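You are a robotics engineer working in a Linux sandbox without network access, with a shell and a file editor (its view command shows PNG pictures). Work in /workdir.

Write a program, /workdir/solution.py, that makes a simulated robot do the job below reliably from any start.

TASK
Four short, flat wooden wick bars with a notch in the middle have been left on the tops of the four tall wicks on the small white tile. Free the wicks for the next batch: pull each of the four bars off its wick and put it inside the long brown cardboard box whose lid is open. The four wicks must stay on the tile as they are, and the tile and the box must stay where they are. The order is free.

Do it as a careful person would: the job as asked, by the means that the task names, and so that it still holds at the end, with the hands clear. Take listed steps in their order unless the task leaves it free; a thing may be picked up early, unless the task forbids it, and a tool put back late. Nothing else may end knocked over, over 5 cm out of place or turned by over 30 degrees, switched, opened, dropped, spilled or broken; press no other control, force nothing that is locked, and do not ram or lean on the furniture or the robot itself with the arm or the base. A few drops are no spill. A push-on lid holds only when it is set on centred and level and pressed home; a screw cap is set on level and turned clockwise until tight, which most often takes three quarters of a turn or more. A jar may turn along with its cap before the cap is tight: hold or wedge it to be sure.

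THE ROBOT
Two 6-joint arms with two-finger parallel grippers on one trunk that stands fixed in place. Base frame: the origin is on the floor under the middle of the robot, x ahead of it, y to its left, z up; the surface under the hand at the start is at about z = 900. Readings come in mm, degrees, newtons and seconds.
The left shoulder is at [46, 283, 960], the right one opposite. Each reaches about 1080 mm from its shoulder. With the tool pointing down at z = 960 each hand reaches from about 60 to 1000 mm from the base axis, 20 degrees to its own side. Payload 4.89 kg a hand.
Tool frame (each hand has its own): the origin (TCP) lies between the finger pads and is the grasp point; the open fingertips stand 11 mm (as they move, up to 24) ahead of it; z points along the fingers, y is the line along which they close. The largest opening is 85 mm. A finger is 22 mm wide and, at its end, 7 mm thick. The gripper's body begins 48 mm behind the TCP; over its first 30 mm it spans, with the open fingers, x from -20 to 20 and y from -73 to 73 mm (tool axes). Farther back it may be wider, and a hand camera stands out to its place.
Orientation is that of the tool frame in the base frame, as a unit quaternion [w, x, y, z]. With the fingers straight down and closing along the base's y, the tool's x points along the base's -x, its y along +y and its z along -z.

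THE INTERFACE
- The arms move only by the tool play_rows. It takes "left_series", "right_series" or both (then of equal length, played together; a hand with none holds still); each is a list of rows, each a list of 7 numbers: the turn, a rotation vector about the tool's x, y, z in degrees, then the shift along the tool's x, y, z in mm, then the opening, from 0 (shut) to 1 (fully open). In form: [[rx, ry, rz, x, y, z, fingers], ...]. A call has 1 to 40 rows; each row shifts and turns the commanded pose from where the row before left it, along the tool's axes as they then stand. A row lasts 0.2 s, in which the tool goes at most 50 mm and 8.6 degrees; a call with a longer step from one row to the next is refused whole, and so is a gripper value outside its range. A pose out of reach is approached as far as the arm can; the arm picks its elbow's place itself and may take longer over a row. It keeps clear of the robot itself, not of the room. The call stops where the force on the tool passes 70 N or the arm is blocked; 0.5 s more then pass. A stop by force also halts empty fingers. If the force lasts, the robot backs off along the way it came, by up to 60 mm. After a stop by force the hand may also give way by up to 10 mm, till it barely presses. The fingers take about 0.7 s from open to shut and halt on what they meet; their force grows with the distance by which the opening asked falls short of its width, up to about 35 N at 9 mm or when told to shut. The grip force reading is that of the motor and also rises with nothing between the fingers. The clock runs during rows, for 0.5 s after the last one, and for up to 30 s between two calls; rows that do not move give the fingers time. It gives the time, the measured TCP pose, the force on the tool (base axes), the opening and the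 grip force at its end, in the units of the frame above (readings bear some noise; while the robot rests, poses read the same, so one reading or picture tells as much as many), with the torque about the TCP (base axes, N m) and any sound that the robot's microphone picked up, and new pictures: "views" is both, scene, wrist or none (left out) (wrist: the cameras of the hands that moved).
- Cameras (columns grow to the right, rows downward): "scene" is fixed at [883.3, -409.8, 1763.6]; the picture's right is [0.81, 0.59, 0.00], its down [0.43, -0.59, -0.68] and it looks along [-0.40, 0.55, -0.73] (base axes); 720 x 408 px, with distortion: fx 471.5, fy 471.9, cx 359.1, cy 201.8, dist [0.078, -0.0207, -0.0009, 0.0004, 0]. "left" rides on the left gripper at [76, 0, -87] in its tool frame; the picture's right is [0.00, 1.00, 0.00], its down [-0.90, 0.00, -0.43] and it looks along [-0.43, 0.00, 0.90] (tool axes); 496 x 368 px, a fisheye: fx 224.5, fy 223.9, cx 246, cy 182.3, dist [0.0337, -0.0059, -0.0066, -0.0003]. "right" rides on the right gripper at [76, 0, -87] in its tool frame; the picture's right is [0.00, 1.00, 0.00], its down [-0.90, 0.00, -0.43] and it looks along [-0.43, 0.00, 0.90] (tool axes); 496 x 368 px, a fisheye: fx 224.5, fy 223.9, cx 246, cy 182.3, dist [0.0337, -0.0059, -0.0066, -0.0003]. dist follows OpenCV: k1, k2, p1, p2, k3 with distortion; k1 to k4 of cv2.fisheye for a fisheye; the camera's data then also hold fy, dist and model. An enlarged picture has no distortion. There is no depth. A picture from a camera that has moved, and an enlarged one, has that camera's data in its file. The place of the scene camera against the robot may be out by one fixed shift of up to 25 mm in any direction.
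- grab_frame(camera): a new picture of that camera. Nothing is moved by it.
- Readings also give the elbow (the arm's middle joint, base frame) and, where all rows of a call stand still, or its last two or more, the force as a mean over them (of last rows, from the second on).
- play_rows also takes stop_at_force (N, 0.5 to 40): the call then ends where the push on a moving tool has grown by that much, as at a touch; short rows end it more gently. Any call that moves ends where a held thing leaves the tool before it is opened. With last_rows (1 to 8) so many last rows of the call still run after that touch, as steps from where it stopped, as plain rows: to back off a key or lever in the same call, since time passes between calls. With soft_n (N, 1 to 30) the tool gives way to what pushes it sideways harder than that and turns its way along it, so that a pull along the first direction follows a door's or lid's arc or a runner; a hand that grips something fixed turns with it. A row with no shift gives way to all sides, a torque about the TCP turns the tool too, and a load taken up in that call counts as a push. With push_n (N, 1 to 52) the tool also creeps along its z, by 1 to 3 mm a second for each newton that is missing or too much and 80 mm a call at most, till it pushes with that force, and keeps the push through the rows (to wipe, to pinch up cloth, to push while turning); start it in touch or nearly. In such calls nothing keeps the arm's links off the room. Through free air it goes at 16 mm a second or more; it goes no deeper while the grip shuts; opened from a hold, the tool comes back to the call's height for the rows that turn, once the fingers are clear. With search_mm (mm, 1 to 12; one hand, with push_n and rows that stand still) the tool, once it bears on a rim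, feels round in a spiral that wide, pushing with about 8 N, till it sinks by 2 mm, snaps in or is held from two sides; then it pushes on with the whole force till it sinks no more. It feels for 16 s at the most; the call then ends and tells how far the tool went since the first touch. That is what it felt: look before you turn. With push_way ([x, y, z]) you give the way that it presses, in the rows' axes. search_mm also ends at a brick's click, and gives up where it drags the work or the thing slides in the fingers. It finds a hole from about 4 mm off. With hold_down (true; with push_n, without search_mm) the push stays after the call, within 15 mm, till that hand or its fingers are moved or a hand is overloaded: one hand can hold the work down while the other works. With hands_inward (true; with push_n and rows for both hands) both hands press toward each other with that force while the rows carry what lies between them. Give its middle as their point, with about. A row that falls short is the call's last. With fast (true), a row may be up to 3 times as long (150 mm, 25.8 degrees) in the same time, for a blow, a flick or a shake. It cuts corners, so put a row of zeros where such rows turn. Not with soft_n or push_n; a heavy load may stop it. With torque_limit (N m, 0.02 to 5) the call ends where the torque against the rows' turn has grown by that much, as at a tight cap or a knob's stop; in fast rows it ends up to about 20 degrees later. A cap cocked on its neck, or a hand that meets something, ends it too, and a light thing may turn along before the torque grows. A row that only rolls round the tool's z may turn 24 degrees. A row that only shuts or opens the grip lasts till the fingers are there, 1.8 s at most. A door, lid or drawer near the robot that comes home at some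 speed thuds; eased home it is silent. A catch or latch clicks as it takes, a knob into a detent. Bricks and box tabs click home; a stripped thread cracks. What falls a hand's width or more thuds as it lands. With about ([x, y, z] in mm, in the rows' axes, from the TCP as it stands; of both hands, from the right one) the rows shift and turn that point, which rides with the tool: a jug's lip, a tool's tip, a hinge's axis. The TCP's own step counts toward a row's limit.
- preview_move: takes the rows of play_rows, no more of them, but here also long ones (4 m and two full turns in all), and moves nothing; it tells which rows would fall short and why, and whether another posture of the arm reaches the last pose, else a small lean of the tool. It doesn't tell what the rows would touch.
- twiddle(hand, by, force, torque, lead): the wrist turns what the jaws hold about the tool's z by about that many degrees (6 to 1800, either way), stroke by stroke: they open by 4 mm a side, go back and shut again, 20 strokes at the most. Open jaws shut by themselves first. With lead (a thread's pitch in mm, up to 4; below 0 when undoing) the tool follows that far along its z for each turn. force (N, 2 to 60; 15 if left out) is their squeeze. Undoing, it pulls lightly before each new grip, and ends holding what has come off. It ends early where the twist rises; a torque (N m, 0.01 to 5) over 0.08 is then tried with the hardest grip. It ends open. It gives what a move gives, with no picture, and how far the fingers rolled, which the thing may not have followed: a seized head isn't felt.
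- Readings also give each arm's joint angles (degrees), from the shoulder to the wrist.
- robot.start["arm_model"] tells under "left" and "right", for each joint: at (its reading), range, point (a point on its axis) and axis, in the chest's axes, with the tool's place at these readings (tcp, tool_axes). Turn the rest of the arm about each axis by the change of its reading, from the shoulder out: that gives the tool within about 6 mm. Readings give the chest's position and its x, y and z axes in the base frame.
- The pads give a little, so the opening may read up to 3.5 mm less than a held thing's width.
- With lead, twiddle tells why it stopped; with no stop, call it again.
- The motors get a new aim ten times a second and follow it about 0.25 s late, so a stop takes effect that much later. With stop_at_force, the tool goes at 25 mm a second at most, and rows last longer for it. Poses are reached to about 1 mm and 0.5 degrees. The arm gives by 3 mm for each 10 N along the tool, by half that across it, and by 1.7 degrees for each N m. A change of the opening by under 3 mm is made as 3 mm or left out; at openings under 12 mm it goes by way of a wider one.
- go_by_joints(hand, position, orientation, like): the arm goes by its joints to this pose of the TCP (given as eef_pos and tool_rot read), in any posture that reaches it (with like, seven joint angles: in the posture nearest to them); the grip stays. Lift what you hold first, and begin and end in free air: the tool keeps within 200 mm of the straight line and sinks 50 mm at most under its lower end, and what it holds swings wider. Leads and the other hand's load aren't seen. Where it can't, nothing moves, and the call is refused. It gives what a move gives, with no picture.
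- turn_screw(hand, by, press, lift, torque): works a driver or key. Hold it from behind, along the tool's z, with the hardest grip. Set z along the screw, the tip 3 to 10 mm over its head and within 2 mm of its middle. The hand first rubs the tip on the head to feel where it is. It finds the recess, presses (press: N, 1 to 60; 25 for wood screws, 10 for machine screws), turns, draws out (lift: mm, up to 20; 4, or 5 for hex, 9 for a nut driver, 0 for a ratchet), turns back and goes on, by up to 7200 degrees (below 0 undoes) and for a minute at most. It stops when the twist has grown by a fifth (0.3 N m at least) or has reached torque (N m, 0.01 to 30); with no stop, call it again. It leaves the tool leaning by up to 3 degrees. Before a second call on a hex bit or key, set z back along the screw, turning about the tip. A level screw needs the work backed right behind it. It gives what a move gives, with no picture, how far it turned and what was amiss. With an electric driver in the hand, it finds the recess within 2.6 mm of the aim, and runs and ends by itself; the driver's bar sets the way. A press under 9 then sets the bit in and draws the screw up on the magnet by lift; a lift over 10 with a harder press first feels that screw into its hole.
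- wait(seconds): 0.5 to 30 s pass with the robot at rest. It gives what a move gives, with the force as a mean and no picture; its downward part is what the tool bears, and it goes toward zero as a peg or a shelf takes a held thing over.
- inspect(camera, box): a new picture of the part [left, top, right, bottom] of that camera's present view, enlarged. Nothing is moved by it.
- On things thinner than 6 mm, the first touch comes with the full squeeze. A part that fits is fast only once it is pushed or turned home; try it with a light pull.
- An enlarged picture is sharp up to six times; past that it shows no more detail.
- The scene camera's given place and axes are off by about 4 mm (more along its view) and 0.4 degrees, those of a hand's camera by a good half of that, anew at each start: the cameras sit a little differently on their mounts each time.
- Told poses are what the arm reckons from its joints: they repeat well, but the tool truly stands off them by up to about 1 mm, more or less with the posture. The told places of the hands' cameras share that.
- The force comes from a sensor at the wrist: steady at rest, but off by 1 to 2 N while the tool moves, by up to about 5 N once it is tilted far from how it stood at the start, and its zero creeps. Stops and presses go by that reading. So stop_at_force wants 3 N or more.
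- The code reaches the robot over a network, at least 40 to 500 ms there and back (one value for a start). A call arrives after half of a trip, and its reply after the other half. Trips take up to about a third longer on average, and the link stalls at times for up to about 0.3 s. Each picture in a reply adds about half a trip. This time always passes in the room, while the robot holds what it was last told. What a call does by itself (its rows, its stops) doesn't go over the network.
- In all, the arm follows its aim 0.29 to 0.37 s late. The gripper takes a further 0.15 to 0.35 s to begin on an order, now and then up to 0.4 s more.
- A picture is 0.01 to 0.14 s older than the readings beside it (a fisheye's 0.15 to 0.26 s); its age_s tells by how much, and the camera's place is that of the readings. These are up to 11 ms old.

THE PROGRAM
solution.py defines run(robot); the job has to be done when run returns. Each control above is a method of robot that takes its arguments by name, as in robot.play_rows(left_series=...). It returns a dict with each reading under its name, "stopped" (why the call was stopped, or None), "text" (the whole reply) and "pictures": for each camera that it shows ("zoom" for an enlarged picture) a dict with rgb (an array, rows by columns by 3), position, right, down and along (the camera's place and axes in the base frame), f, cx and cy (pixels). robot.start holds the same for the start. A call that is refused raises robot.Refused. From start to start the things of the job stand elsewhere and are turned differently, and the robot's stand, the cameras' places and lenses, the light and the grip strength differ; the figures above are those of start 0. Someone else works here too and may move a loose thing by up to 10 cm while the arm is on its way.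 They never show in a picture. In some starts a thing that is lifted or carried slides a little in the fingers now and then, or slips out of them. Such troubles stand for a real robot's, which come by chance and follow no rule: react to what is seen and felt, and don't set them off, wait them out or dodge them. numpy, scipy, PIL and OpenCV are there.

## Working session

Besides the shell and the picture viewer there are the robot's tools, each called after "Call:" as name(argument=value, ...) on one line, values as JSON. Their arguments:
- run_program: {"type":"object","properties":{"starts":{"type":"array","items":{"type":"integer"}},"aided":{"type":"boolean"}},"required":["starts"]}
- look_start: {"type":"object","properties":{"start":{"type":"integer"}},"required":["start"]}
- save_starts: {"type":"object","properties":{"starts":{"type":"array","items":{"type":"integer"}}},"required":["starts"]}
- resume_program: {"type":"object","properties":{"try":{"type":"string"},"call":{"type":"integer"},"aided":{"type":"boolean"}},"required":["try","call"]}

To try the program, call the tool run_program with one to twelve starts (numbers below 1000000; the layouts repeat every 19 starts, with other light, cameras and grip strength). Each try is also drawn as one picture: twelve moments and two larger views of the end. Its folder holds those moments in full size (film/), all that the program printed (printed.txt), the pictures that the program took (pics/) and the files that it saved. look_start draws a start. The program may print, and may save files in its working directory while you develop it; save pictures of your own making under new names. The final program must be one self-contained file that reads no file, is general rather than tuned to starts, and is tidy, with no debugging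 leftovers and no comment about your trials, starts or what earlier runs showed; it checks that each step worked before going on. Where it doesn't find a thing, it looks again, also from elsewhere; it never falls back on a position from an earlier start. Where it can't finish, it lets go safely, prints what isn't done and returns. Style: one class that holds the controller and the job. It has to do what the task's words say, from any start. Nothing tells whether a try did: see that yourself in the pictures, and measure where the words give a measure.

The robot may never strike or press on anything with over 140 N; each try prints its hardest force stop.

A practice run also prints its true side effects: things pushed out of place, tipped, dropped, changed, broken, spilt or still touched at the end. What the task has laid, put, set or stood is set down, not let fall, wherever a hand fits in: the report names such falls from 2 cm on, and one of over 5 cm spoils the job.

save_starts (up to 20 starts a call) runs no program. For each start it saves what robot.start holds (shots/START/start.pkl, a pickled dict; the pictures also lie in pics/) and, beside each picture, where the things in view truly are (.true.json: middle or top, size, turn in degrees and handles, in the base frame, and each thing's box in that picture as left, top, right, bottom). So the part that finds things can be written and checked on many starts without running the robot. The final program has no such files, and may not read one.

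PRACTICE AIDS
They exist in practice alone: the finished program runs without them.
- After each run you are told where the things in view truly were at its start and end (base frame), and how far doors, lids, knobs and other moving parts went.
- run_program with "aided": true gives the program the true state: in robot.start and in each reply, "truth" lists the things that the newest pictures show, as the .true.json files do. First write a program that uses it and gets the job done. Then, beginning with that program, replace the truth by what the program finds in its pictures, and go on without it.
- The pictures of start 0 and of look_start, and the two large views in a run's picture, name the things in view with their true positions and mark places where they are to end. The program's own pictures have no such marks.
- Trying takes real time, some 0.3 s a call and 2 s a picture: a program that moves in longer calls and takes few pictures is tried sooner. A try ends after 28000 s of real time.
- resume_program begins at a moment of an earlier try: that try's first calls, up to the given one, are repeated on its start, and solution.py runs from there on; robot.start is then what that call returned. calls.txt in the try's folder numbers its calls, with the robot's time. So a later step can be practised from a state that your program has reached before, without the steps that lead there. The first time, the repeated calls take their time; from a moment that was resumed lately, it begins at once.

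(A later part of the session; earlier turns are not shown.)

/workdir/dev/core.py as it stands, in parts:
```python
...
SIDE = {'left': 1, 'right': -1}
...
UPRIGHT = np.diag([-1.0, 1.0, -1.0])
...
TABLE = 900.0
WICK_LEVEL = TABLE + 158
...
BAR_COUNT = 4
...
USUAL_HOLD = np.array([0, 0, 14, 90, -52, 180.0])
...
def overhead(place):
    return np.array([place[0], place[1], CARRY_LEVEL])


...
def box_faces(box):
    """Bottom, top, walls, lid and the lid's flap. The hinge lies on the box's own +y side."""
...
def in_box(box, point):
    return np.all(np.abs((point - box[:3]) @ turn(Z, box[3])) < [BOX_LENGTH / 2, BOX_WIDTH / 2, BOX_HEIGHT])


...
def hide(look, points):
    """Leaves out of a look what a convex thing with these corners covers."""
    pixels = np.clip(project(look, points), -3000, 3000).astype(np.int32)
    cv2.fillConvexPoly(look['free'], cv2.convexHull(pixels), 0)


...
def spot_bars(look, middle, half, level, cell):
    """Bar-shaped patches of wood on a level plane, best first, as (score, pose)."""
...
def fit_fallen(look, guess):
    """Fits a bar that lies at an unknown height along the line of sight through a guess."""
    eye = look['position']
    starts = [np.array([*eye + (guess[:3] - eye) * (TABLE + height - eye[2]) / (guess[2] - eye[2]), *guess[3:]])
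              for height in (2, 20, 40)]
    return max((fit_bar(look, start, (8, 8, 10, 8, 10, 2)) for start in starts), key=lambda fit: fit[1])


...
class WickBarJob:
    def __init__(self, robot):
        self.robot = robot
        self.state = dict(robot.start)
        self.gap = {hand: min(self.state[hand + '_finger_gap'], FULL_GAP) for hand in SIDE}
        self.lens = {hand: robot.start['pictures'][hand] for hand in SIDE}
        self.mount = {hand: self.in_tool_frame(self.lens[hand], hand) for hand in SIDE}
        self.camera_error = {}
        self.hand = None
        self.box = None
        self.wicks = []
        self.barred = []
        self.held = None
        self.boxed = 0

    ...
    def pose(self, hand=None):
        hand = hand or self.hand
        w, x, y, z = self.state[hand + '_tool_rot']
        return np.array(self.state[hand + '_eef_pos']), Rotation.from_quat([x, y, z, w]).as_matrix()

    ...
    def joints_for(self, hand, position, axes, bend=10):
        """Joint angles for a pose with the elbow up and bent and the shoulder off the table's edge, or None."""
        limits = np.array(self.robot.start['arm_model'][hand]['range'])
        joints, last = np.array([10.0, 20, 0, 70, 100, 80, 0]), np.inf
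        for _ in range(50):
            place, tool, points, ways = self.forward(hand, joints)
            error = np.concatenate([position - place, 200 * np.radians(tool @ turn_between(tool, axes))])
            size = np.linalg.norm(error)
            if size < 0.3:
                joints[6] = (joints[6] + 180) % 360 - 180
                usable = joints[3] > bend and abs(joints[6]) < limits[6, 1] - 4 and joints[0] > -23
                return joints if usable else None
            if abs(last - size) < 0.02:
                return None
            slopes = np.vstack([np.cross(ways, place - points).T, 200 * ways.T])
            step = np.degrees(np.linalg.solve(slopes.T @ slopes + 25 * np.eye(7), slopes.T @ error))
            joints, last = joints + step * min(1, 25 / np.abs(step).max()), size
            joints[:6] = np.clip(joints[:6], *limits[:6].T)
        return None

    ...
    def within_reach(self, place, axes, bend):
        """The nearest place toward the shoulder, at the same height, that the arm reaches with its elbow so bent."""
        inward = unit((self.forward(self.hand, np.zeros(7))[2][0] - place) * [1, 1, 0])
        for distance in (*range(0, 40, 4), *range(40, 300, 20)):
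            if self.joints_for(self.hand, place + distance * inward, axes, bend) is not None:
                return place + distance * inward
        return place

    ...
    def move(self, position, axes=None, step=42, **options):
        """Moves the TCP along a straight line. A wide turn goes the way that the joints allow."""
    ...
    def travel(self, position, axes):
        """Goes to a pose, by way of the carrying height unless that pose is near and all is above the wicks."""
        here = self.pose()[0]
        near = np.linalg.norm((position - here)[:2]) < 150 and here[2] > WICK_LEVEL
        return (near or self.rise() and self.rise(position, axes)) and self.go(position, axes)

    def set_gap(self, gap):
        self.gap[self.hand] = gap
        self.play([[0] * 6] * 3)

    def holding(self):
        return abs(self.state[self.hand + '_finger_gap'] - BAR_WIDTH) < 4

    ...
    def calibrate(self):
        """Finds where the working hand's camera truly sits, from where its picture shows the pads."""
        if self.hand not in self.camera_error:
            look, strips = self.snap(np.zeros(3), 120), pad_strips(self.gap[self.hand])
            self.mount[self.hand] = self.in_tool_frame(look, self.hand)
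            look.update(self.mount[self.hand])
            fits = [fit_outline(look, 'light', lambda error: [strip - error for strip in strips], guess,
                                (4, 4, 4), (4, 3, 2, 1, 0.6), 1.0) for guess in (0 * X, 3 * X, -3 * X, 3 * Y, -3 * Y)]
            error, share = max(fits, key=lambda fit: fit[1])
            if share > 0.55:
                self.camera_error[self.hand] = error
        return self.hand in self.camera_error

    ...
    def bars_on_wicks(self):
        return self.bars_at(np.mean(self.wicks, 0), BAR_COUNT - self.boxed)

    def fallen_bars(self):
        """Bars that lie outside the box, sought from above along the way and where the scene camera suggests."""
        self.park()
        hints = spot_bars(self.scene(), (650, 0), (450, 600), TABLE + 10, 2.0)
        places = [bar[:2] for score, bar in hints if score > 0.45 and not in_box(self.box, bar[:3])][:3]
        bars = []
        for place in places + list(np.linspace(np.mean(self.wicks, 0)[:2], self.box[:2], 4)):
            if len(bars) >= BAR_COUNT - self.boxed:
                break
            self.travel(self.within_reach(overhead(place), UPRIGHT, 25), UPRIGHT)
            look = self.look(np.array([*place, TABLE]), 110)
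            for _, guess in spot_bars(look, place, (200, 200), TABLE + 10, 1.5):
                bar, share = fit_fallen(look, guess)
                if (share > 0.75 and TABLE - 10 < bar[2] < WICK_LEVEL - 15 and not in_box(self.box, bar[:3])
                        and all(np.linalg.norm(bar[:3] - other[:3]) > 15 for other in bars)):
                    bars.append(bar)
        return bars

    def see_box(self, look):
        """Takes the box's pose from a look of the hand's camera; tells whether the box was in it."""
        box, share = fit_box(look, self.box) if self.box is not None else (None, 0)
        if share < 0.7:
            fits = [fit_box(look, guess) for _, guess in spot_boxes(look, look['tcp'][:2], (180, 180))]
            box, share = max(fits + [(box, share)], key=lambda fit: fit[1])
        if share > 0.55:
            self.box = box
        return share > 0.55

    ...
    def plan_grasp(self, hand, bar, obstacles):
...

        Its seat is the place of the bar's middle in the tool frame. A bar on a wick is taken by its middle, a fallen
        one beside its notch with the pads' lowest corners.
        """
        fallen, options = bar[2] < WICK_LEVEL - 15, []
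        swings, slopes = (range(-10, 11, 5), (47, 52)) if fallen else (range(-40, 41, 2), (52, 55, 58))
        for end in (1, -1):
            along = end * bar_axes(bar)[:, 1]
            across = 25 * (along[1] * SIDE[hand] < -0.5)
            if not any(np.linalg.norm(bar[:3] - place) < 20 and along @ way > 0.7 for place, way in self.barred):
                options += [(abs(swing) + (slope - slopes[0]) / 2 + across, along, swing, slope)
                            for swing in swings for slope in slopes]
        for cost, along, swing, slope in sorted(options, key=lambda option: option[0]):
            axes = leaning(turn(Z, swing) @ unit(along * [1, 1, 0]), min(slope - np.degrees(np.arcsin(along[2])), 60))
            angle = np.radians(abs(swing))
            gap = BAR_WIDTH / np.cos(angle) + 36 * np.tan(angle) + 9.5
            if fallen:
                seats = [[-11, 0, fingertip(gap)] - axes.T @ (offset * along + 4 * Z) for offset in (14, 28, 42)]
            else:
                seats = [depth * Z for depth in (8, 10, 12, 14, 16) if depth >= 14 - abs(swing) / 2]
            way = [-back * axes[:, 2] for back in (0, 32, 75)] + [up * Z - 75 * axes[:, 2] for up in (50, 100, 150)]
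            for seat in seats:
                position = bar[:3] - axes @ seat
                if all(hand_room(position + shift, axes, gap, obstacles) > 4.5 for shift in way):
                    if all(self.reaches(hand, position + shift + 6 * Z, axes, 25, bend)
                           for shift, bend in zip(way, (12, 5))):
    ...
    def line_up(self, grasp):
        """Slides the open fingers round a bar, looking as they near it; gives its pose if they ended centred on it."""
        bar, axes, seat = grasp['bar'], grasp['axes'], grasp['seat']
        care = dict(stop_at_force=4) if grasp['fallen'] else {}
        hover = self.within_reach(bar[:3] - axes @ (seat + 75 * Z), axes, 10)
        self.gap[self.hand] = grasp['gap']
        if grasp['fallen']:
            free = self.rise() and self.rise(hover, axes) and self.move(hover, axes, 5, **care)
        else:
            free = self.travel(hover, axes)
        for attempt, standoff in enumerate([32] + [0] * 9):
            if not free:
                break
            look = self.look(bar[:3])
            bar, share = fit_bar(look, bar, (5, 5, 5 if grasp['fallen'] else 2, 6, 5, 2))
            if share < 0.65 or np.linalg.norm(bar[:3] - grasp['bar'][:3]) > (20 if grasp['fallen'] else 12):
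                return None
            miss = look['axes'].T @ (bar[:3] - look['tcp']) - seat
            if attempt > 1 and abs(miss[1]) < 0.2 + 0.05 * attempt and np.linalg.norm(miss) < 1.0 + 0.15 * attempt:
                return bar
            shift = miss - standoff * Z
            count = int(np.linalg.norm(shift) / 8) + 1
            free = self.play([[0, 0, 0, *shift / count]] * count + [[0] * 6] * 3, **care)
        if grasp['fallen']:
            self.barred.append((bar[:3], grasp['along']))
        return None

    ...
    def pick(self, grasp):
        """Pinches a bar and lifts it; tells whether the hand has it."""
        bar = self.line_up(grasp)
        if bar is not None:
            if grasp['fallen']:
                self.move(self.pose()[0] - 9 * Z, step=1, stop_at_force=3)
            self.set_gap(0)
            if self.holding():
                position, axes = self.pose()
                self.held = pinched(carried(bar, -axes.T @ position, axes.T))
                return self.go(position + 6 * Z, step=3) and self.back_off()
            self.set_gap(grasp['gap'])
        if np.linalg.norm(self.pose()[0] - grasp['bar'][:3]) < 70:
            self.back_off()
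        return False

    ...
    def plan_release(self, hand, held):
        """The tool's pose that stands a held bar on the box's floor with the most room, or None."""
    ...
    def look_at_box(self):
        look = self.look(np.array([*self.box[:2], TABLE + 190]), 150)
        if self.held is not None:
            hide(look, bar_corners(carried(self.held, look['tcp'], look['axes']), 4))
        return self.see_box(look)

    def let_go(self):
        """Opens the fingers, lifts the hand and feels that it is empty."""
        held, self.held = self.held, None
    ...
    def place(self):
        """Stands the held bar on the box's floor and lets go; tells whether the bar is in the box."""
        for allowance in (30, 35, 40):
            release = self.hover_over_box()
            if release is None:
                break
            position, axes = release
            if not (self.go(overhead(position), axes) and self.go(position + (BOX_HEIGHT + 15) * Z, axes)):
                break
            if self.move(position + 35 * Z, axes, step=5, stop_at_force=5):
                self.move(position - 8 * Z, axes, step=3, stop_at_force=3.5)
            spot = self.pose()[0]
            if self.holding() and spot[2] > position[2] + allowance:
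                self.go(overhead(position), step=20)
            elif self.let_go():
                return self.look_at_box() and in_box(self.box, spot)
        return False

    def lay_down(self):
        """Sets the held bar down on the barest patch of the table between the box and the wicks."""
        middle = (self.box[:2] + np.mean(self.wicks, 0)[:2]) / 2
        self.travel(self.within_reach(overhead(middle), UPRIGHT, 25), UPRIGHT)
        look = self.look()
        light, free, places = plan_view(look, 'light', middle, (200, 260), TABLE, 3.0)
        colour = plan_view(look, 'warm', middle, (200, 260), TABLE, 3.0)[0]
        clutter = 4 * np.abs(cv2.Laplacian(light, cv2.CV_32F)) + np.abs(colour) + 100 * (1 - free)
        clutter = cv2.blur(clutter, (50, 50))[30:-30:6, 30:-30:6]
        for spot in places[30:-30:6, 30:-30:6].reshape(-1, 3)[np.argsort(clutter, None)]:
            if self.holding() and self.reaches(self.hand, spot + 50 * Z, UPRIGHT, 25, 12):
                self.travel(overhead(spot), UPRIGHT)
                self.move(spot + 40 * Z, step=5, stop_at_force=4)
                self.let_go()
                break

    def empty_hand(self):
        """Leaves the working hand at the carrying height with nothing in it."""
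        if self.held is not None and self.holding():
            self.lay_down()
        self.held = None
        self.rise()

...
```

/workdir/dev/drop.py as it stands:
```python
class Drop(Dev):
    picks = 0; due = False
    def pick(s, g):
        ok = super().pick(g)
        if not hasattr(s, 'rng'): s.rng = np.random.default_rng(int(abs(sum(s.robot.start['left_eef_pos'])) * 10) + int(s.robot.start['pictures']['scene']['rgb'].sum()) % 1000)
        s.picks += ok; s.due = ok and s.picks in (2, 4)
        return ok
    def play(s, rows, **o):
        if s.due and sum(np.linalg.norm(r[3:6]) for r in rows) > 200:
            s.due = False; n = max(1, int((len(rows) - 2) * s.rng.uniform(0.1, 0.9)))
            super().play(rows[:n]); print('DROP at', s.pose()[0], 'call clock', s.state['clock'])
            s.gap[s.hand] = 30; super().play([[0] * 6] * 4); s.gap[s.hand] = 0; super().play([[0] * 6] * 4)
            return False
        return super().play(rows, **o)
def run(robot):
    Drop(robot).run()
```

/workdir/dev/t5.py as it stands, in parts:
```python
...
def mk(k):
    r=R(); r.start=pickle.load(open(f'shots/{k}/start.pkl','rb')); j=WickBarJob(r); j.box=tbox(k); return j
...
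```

View /tmp/m.png

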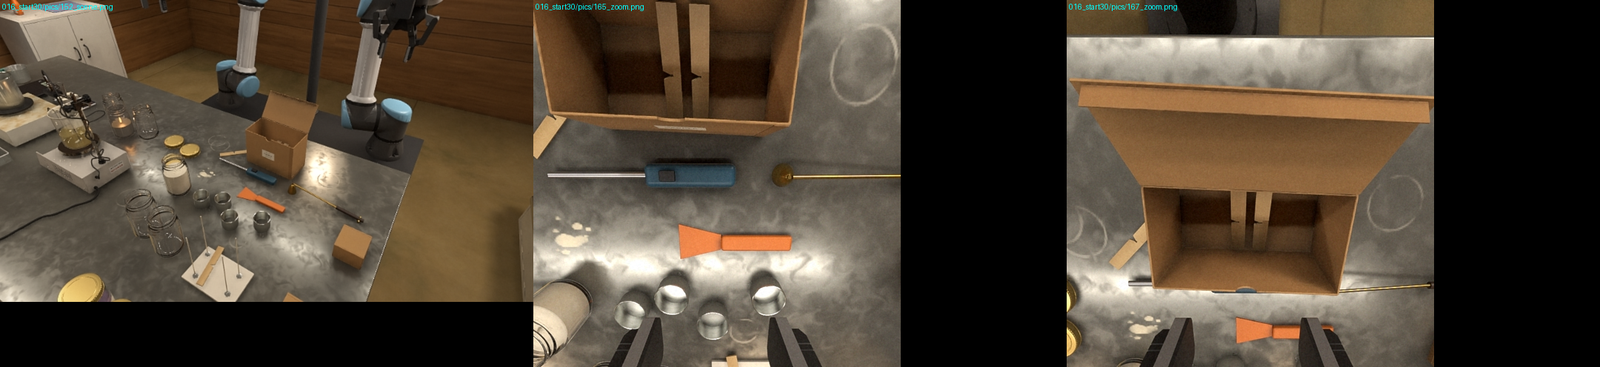

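```bash
cd /workdir && python3 - <<'EOF'
s=open('dev/core.py').read()
def rep(a,b):
    global s
    assert s.count(a)==1,(s.count(a),a)
    s=s.replace(a,b)
def between(a,b,new):
    global s
    i=s.index(a); j=s.index(b,i) if b else len(s)
    s=s[:i]+new+s[j:]
between('    def fallen_bars(self','    def see_box(self','''    def fallen_bars(self):
        """Bars that lie outside the box, sought from above: where one was lost or last seen, then all round."""
        way = np.linspace(np.mean(self.wicks, 0), self.box[:3], 3)
        bars = []
        for place in self.leads[:-4:-1] + [place + aside * Y for aside in (0, 200, -200) for place in way]:
            if len(bars) >= BAR_COUNT - self.boxed:
                break
            self.travel(self.within_reach(overhead(place), UPRIGHT, 25), UPRIGHT)
            wide = self.look_past_box(np.array([*place[:2], TABLE]), 150)
            for score, guess in spot_bars(wide, place[:2], (260, 260), TABLE + 10, 1.5)[:4]:
                if score > 0.35 and all(np.linalg.norm(guess[:2] - other[:2]) > 15 for other in bars):
                    bar, share = fit_fallen(self.look_past_box(guess[:3], 60), guess)
                    if (share > 0.7 and TABLE - 10 < bar[2] < WICK_LEVEL - 15 and not in_box(self.box, bar[:3])
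                            and all(np.linalg.norm(bar[:3] - other[:3]) > 15 for other in bars)):
                        bars.append(bar)
        self.leads += [bar[:3] for bar in bars]
        return bars

    def look_past_box(self, target, half):
        look = self.look(target, half)
        for face in box_faces(self.box):
            hide(look, face)
        return look

''')
rep('''        self.barred = []
''','''        self.leads = []
        self.misses = []
''')
rep('''            across = 25 * (along[1] * SIDE[hand] < -0.5)
            if not any(np.linalg.norm(bar[:3] - place) < 20 and along @ way > 0.7 for place, way in self.barred):
                options += [(abs(swing) + (slope - slopes[0]) / 2 + across, along, swing, slope)
                            for swing in swings for slope in slopes]
''','''            misses = sum(np.linalg.norm(bar[:3] - place) < 25 and along @ way > 0.7 for place, way in self.misses)
            penalty = 25 * (along[1] * SIDE[hand] < -0.5) + 30 * misses
            if misses < 3:
                options += [(abs(swing) + (slope - slopes[0]) / 2 + penalty, along, swing, slope)
                            for swing in swings for slope in slopes]
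''')
rep('for offset in (14, 28, 42)]','for offset in (14, 28, 40, 49)]')
rep('''        care = dict(stop_at_force=4) if grasp['fallen'] else {}''','''        care = dict(stop_at_force=5) if grasp['fallen'] else {}''')
rep('''            if not free:
                break
            look = self.look(bar[:3])
''','''            if not free or not self.calibrate():
                break
            look = self.look(bar[:3])
''')
rep('''(20 if grasp['fallen'] else 12):
                return None
''','''(20 if grasp['fallen'] else 12):
                break
''')
rep('''        if grasp['fallen']:
            self.barred.append((bar[:3], grasp['along']))
        return None
''','''        return None
''')
rep('''                self.move(self.pose()[0] - 9 * Z, step=1, stop_at_force=3)
''','''                self.move(self.pose()[0] - 10 * Z, step=1, stop_at_force=7)
''')
rep('''            self.set_gap(grasp['gap'])
        if np.linalg.norm''','''            self.set_gap(grasp['gap'])
        self.misses.append((grasp['bar'][:3], grasp['along']))
        if np.linalg.norm''')
rep('''            if self.hand not in self.camera_error:
                self.bars_on_wicks()
''','')
rep('''        if self.held is not None and self.holding():
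            self.lay_down()
        self.held = None
''','''        if self.held is not None:
            if self.holding():
                self.lay_down()
            self.leads.append(self.pose()[0])
        self.held = None
''')
rep('''step=5, stop_at_force=5):
                self.move(position - 8 * Z, axes, step=3, stop_at_force=3.5)''','''step=5, stop_at_force=5):
                self.move(position - 8 * Z, axes, step=2, stop_at_force=4.5)''')
rep('''self.move(spot + 40 * Z, step=5, stop_at_force=4)''','''self.move(spot + 40 * Z, step=5, stop_at_force=5)''')
rep('''usable = joints[3] > bend and''','''usable = bend < joints[3] < 150 and''')
open('dev/core.py','w').write(s)
EOF
python3 - <<'EOF'
import sys,pickle; sys.path.insert(0,'/workdir/dev')
import os; os.chdir('/workdir')
from t5 import *
out=[]
for k in range(19):
    j=mk(k); j.hand='left'; p,a=j.plan_release('left',USUAL_HOLD); q=j.joints_for('left',p,a); out.append((k,round(q[0]),round(q[3]),round(q[6])))
print(out)
EOF
cat dev/core.py dev/tail.py dev/drop.py > solution.py
```

```text
[(0, 44, 118, 46), (1, 47, 108, -19), (2, 42, 105, -75), (3, 50, 63, 65), (4, 44, 95, -147), (5, 37, 127, -57), (6, 30, 110, -102), (7, 46, 103, -37), (8, 50, 102, -39), (9, 48, 108, -10), (10, 34, 120, -97), (11, 18, 107, -165), (12, 39, 99, -165), (13, 46, 109, 58), (14, 52, 100, 49), (15, 41, 102, -166), (16, 42, 112, 13), (17, 41, 95, -111), (18, 37, 112, -47)]
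```

Call:
run_program(starts=[0,1,30,28])

```text
start 0: the program ran to its end; ended at 469 s after 191 calls; force stops 0; side effects: wick bar was dropped, not set down; picture: runs/017_start0/film.png
truly, at the start (base frame, mm): wooden wick bar middle [810.0, 11.0, 1058.0], turned -90.0 degrees; two-jar gift box middle [303.0, 25.0, 969.0], turned -88.0 degrees; wooden wick bar middle [871.0, 24.0, 1058.0], turned -90.0 degrees; wooden wick bar middle [815.0, 117.0, 1058.0], turned -90.0 degrees; wooden wick bar middle [865.0, 119.0, 1058.0], turned -90.0 degrees; two-jar gift box lid middle [384.0, 28.0, 1083.0], turned to 125.0 degrees (shut 0.0, open 125.0); small gift box lid middle [597.0, 325.0, 949.0], turned to -0.0 degrees (shut 0.0, open 125.0); candle snuffer middle [485.0, 210.0, 920.0], turned -90.0 degrees; small gift box middle [600.0, 325.0, 924.0], turned -90.0 degrees; snuffer bell middle [485.0, 90.0, 914.0], turned to 0.2 degrees (shut 0.0, open 85.0); plastic wax spatula middle [575.0, 30.0, 906.0], turned -90.0 degrees; candle tin middle [662.0, 80.0, 918.0], turned -90.0 degrees; lighter button middle [485.0, -58.0, 923.0], slid to -0.0 (shut 0.0, open 4.0); long candle lighter middle [485.0, -91.0, 910.0], turned -90.0 degrees; tabbed wick middle [815.0, 117.0, 982.0], turned -90.0 degrees; tall gift box lid middle [896.0, 315.0, 1039.0], turned to -0.0 degrees (shut 0.0, open 125.0)
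truly, at the end (base frame, mm): wooden wick bar middle [301.0, 7.0, 935.0], turned -178.0 degrees; two-jar gift box middle [300.0, 25.0, 969.0], turned -87.0 degrees; wooden wick bar middle [300.0, 37.0, 935.0], turned -177.0 degrees; wooden wick bar middle [776.0, 171.0, 901.0], turned -97.0 degrees; wooden wick bar middle [301.0, 12.0, 939.0], turned 6.0 degrees; probe cord middle [767.0, -477.0, 1088.0]; glass jar middle [508.0, -560.0, 964.0], turned -90.0 degrees; small gift box lid middle [597.0, 323.0, 949.0], turned to -0.0 degrees (shut 0.0, open 125.0); gold jar lid middle [495.0, -430.0, 908.0], turned -90.0 degrees; gold jar lid middle [506.0, -338.0, 908.0], turned -90.0 degrees
truly, parts that move: two-jar gift box lid turns from 0 (shut) to 125 (open) degrees: 125 at the start, 125 to 125 on the way, 125 at the end; small gift box lid turns from 0 (shut) to 125 (open) degrees: -0 at the start, -0 to -0 on the way, -0 at the end; snuffer bell turns from 0 (shut) to 85 (open) degrees: 0.2 at the start, 0.2 to 0.2 on the way, 0.2 at the end; lighter button slides from 0 (shut) to 4 (open) mm: -0 at the start, -0 to -0 on the way, -0 at the end; tall gift box lid turns from 0 (shut) to 125 (open) degrees: -0 at the start, -0 to -0 on the way, -0 at the end; probe arm slides from 25 (shut) to 0 (open) mm: 25 at the start, 25 to 25 on the way, 25 at the end
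DROP at [ 775.5  180.5 1204.3] call clock 90.7
place False 94.8
DROP at [ 674.9  180.7 1205.3] call clock 192.7
place False 196.9
fallen 250.6 [array([671.9, 184.9, 901.9, 211.9,   1. ,   0.1]), array([778. , 170.4, 901.9, 353.6,   0.5,   2.1])]
pick [672. 185.] 0.0 False 27.8
fallen 285.8 [array([778. , 170.9, 901.6, 353.3,   0.1,   1.8]), array([671.8, 185. , 903.5, 211.9,   1.9,   0.5])]
pick [778. 171.] 0.0 False 27.8
fallen 306.4 [array([671.8, 184.7, 902.5, 212.1,  -0.4,   0.2]), array([778. , 170.5, 901.9, 353.5,   0.3,   2. ])]
pick [672. 185.] 30.0 False 28.1
fallen 348.4 [array([778. , 171. , 901.2, 353.3,   0.2,   1.7]), array([671.7, 185.2, 903.5, 211.9,   1.9,   0.6])]
pick [778. 171.] 30.0 False 28.1
fallen 443.4 [array([778. , 170.3, 902. , 353.4,   0.2,   2.3])]
pick [778. 170.] 60.0 False 28.1
fallen 463.9 [array([778.1, 170.7, 901.3, 353.3,   0.2,   1.6])]
Not done: 1 fallen bar(s) could not be picked up.
3 of 4 bars were set in the box.

start 1: the program ran to its end; ended at 431 s after 172 calls; force stops 0; side effects: none; picture: runs/017_start1/film.png
truly, at the start (base frame, mm): wooden wick bar middle [810.0, -39.0, 1058.0], turned -90.0 degrees; two-jar gift box middle [333.0, -61.0, 969.0], turned -156.0 degrees; wooden wick bar middle [871.0, -26.0, 1058.0], turned -90.0 degrees; wooden wick bar middle [815.0, 67.0, 1058.0], turned -90.0 degrees; wooden wick bar middle [865.0, 69.0, 1058.0], turned -90.0 degrees; two-jar gift box lid middle [366.0, -134.0, 1083.0], turned to 125.0 degrees (shut 0.0, open 125.0); small gift box lid middle [597.0, 275.0, 949.0], turned to -0.0 degrees (shut 0.0, open 125.0); candle snuffer middle [485.0, 160.0, 920.0], turned -90.0 degrees; small gift box middle [600.0, 275.0, 924.0], turned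 -90.0 degrees; snuffer bell middle [485.0, 40.0, 914.0], turned to 0.2 degrees (shut 0.0, open 85.0); lighter button middle [485.0, -108.0, 923.0], slid to -0.0 (shut 0.0, open 4.0); long candle lighter middle [485.0, -141.0, 910.0], turned -90.0 degrees; candle tin middle [662.0, 30.0, 918.0], turned -90.0 degrees; plastic wax spatula middle [575.0, -20.0, 906.0], turned -90.0 degrees; tall gift box lid middle [896.0, 265.0, 1039.0], turned to -0.0 degrees (shut 0.0, open 125.0); tabbed wick middle [815.0, 67.0, 982.0], turned -90.0 degrees
truly, at the end (base frame, mm): two-jar gift box middle [333.0, -61.0, 969.0], turned -156.0 degrees; wooden wick bar middle [568.0, -152.0, 901.0], turned 131.0 degrees; wooden wick bar middle [322.0, -66.0, 939.0], turned 114.0 degrees; large star knob middle [726.0, -518.0, 1188.0], turned to 0.0 degrees (shut 0.0, open 180.0); boss head middle [756.0, -513.0, 1183.0], slid to 40.0 (shut 40.0, open 60.0); small star knob middle [783.0, -513.0, 1184.0], turned to 0.0 degrees (shut 0.0, open 180.0); two-jar gift box lid middle [366.0, -135.0, 1083.0], turned to 125.0 degrees (shut 0.0, open 125.0); probe arm middle [747.0, -624.0, 1181.0], slid to 25.0 (shut 25.0, open 0.0); temperature probe middle [747.0, -636.0, 1123.0], turned -90.0 degrees; probe cord middle [767.0, -527.0, 1088.0]; gold jar lid middle [506.0, -388.0, 908.0], turned -90.0 degrees; gold jar lid middle [495.0, -480.0, 908.0], turned -90.0 degrees; glass jar middle [508.0, -610.0, 964.0], turned -90.0 degrees
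truly, parts that move: two-jar gift box lid turns from 0 (shut) to 125 (open) degrees: 125 at the start, 125 to 125 on the way, 125 at the end; small gift box lid turns from 0 (shut) to 125 (open) degrees: -0 at the start, -0 to -0 on the way, -0 at the end; snuffer bell turns from 0 (shut) to 85 (open) degrees: 0.2 at the start, 0.2 to 0.2 on the way, 0.2 at the end; lighter button slides from 0 (shut) to 4 (open) mm: -0 at the start, -0 to -0 on the way, -0 at the end; tall gift box lid turns from 0 (shut) to 125 (open) degrees: -0 at the start, -0 to -0 on the way, -0 at the end; large star knob turns from 0 (shut) to 180 (open) degrees: 0 at the start, 0 to 0 on the way, 0 at the end; boss head slides from 40 (shut) to 60 (open) mm: 40 at the start, 40 to 40 on the way, 40 at the end; small star knob turns from 0 (shut) to 180 (open) degrees: 0 at the start, 0 to 0 on the way, 0 at the end
DROP at [ 511.4   11.7 1204.7] call clock 112.1
place False 116.5
DROP at [ 514.9   14.1 1205.9] call clock 225.8
place False 230.0
fallen 291.5 [array([ 570.2, -151.5,  902.4,   41.1,    1. ,    0.2]), array([538.4, -43.4, 916.5, 305.8,  -1.7,   1.4])]
pick [ 570. -152.] 0.0 False 27.2
fallen 383.9 [array([ 565. , -148. ,  909.7,   41.2,    1.5,    0.3])]
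pick [ 565. -148.] 30.0 False 27.2
fallen 404.7 [array([ 564.7, -148.6,  907.9,   41.2,    0.1,   -0.3])]
pick [ 565. -149.] 60.0 False 27.2
fallen 426.0 [array([ 564.6, -148.5,  906.6,   41.1,   -0.6,   -0.2])]
Not done: 1 fallen bar(s) could not be picked up.
3 of 4 bars were set in the box.

start 30: the program ran to its end; ended at 510 s after 247 calls; force stops 0; side effects: probe was pushed out of place; boss was forced against its lock; picture: runs/017_start30/film.png
truly, at the start (base frame, mm): wooden wick bar middle [910.0, 161.0, 1058.0], turned -90.0 degrees; two-jar gift box middle [487.0, 120.0, 969.0], turned 87.0 degrees; wooden wick bar middle [971.0, 174.0, 1058.0], turned -90.0 degrees; wooden wick bar middle [915.0, 267.0, 1058.0], turned -90.0 degrees; wooden wick bar middle [965.0, 269.0, 1058.0], turned -90.0 degrees; two-jar gift box lid middle [407.0, 124.0, 1083.0], turned to 125.0 degrees (shut 0.0, open 125.0); candle snuffer middle [585.0, 360.0, 920.0], turned -90.0 degrees; snuffer bell middle [585.0, 240.0, 914.0], turned to 0.2 degrees (shut 0.0, open 85.0); small gift box lid middle [697.0, 475.0, 949.0], turned to -0.0 degrees (shut 0.0, open 125.0); lighter button middle [585.0, 92.0, 923.0], slid to -0.0 (shut 0.0, open 4.0)
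truly, at the end (base frame, mm): wooden wick bar middle [487.0, 137.0, 935.0], turned -3.0 degrees; two-jar gift box middle [486.0, 120.0, 969.0], turned 88.0 degrees; wooden wick bar middle [487.0, 134.0, 939.0], turned -2.0 degrees; wooden wick bar middle [895.0, 120.0, 906.0], turned -89.0 degrees; two-jar gift box lid middle [406.0, 123.0, 1083.0], turned to 125.0 degrees (shut 0.0, open 125.0); glass jar middle [608.0, -410.0, 964.0], turned -90.0 degrees; temperature probe middle [830.0, -426.0, 1110.0], turned -107.0 degrees; probe arm middle [832.0, -410.0, 1141.0], slid to 25.0 (shut 25.0, open 0.0)
truly, parts that move: two-jar gift box lid turns from 0 (shut) to 125 (open) degrees: 125 at the start, 125 to 125 on the way, 125 at the end; snuffer bell turns from 0 (shut) to 85 (open) degrees: 0.2 at the start, 0.2 to 0.2 on the way, 0.2 at the end; small gift box lid turns from 0 (shut) to 125 (open) degrees: -0 at the start, -0 to -0 on the way, -0 at the end; lighter button slides from 0 (shut) to 4 (open) mm: -0 at the start, -0 to -0 on the way, -0 at the end; large star knob turns from 0 (shut) to 180 (open) degrees: 0 at the start, 0 to 5.9 on the way, 5.9 at the end; probe arm slides from 25 (shut) to 0 (open) mm: 25 at the start, 25 to 25 on the way, 25 at the end; tall gift box lid turns from 0 (shut) to 125 (open) degrees: -0 at the start, -0 to -0 on the way, -0 at the end; boss head slides from 40 (shut) to 60 (open) mm: 40 at the start, -0 to 40 on the way, -0 at the end
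DROP at [ 546.4   58.  1204.8] call clock 102.1
place False 106.2
DROP at [ 763.9  248.5 1205.3] call clock 222.7
place False 226.8
fallen 278.6 [array([550.9,  27.2, 900.3, 169.5,  -0.5,   0.9]), array([898.2, 115.9, 905.8, 180.1,  -4.5,  -1. ])]
  STOP 367.8 [ 866.4   21.5 1084.9] 28.0 stopped in row 36 (right hand): the arm was blocked (forearm on something outside); the commanded pose is now the measured one
pick [898. 116.] 0.0 False 28.0
fallen 406.1 [array([900.7, 124.5, 907.3, 180.7,  -5.6,   0.4])]
  STOP 419.4 [ 871.9   24.5 1093.4] 28.0 stopped in row 34 (right hand): the arm was blocked (forearm on something outside); the commanded pose is now the measured one
pick [901. 124.] 30.0 False 28.0
fallen 456.7 [array([900.4, 124.2, 907.4, 180.7,  -5.6,   0.1])]
  STOP 469.4 [ 872.    24.5 1089.6] 28.0 stopped in row 33 (right hand): the arm was blocked (forearm on something outside); the commanded pose is now the measured one
pick [900. 124.] 60.0 False 28.0
fallen 505.9 [array([900.5, 124.1, 907.6, 180.7,  -5.5,   0.3])]
Not done: 1 fallen bar(s) could not be picked up.
3 of 4 bars were set in the box.

start 28: the program ran to its end; ended at 557 s after 240 calls; force stops 0; side effects: none; picture: runs/017_start28/film.png
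truly, at the start (base frame, mm): wooden wick bar middle [810.0, 111.0, 1058.0], turned -90.0 degrees; two-jar gift box middle [328.0, -66.0, 969.0], turned -148.0 degrees; wooden wick bar middle [871.0, 124.0, 1058.0], turned -90.0 degrees; wooden wick bar middle [815.0, 217.0, 1058.0], turned -90.0 degrees; wooden wick bar middle [865.0, 219.0, 1058.0], turned -90.0 degrees; two-jar gift box lid middle [371.0, -134.0, 1083.0], turned to 125.0 degrees (shut 0.0, open 125.0); lighter button middle [485.0, 42.0, 923.0], slid to -0.0 (shut 0.0, open 4.0); gold jar lid middle [506.0, -238.0, 908.0], turned -90.0 degrees; long candle lighter middle [485.0, 9.0, 910.0], turned -90.0 degrees; snuffer bell middle [485.0, 190.0, 914.0], turned to 0.2 degrees (shut 0.0, open 85.0); large star knob middle [726.0, -368.0, 1188.0], turned to 0.0 degrees (shut 0.0, open 180.0)
truly, at the end (base frame, mm): wooden wick bar middle [314.0, -73.0, 936.0], turned 120.0 degrees; two-jar gift box middle [328.0, -65.0, 969.0], turned -148.0 degrees; wooden wick bar middle [339.0, -58.0, 935.0], turned 122.0 degrees; wooden wick bar middle [319.0, -70.0, 939.0], turned -57.0 degrees; wooden wick bar middle [336.0, -59.0, 939.0], turned -57.0 degrees; large star knob middle [726.0, -368.0, 1188.0], turned to 0.0 degrees (shut 0.0, open 180.0); probe arm middle [747.0, -474.0, 1181.0], slid to 25.0 (shut 25.0, open 0.0); boss head middle [756.0, -363.0, 1183.0], slid to 40.0 (shut 40.0, open 60.0); temperature probe middle [747.0, -486.0, 1123.0], turned -90.0 degrees; small star knob middle [783.0, -363.0, 1184.0], turned to 0.0 degrees (shut 0.0, open 180.0); two-jar gift box lid middle [370.0, -133.0, 1083.0], turned to 125.0 degrees (shut 0.0, open 125.0); glass jar middle [508.0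, -460.0, 964.0], turned -90.0 degrees; probe cord middle [767.0, -377.0, 1088.0]; small gift box lid middle [597.0, 425.0, 949.0], turned to -0.0 degrees (shut 0.0, open 125.0); glass beaker middle [742.0, -507.0, 1059.0], turned -93.0 degrees; candle snuffer middle [485.0, 310.0, 920.0], turned -90.0 degrees
truly, parts that move: two-jar gift box lid turns from 0 (shut) to 125 (open) degrees: 125 at the start, 125 to 125 on the way, 125 at the end; lighter button slides from 0 (shut) to 4 (open) mm: -0 at the start, -0 to -0 on the way, -0 at the end; snuffer bell turns from 0 (shut) to 85 (open) degrees: 0.2 at the start, 0.2 to 0.2 on the way, 0.2 at the end; large star knob turns from 0 (shut) to 180 (open) degrees: 0 at the start, 0 to 0 on the way, 0 at the end; probe arm slides from 25 (shut) to 0 (open) mm: 25 at the start, 25 to 25 on the way, 25 at the end; boss head slides from 40 (shut) to 60 (open) mm: 40 at the start, 40 to 40 on the way, 40 at the end; small star knob turns from 0 (shut) to 180 (open) degrees: 0 at the start, 0 to 0 on the way, 0 at the end; tall gift box lid turns from 0 (shut) to 125 (open) degrees: -0 at the start, -0 to -0 on the way, -0 at the end
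DROP at [ 542.    77.9 1204.8] call clock 95.0
place False 99.3
DROP at [ 792.8  260.3 1205.5] call clock 199.9
place False 204.0
fallen 257.2 [array([770.8, 273.7, 900.3, 171. ,  -1.2,   0.2]), array([611.9,   5.3, 893.8, 184.5,   0.7,   2.6])]
pick [612.   5.] 0.0 False 28.1
fallen 302.5 [array([613.9,   9. , 900.5, 184.2,  -0.1,  -1. ]), array([770.9, 273.2, 900.2, 171. ,  -0.9,  -0.8])]
pick [771. 273.] 0.0 False 28.1
fallen 325.2 [array([771.1, 273.5, 900. , 171. ,  -0.9,  -0.7]), array([612. ,   3.6, 891.5, 364.6,  -1.1,  -0.3])]
pick [612.   4.] 0.0 False 27.3
fallen 359.9 [array([611.3,   4.2, 901.4, 184. ,   0.1,  -0.5]), array([771. , 270.9, 896.7, 170.7,  -0.3,  -0.5])]
pick [611.   4.] 30.0 False 27.3
fallen 390.2 [array([611.3,   4.4, 901.6, 183.9,   0.2,  -0.6]), array([771.3, 270.9, 896.8, 170.7,  -0.3,  -0.6])]
pick [771. 271.] 30.0 False 28.1
fallen 486.9 [array([771.4, 273.6, 900.3, 171. ,  -1. ,  -0.7])]
4 of 4 bars were set in the box.
```

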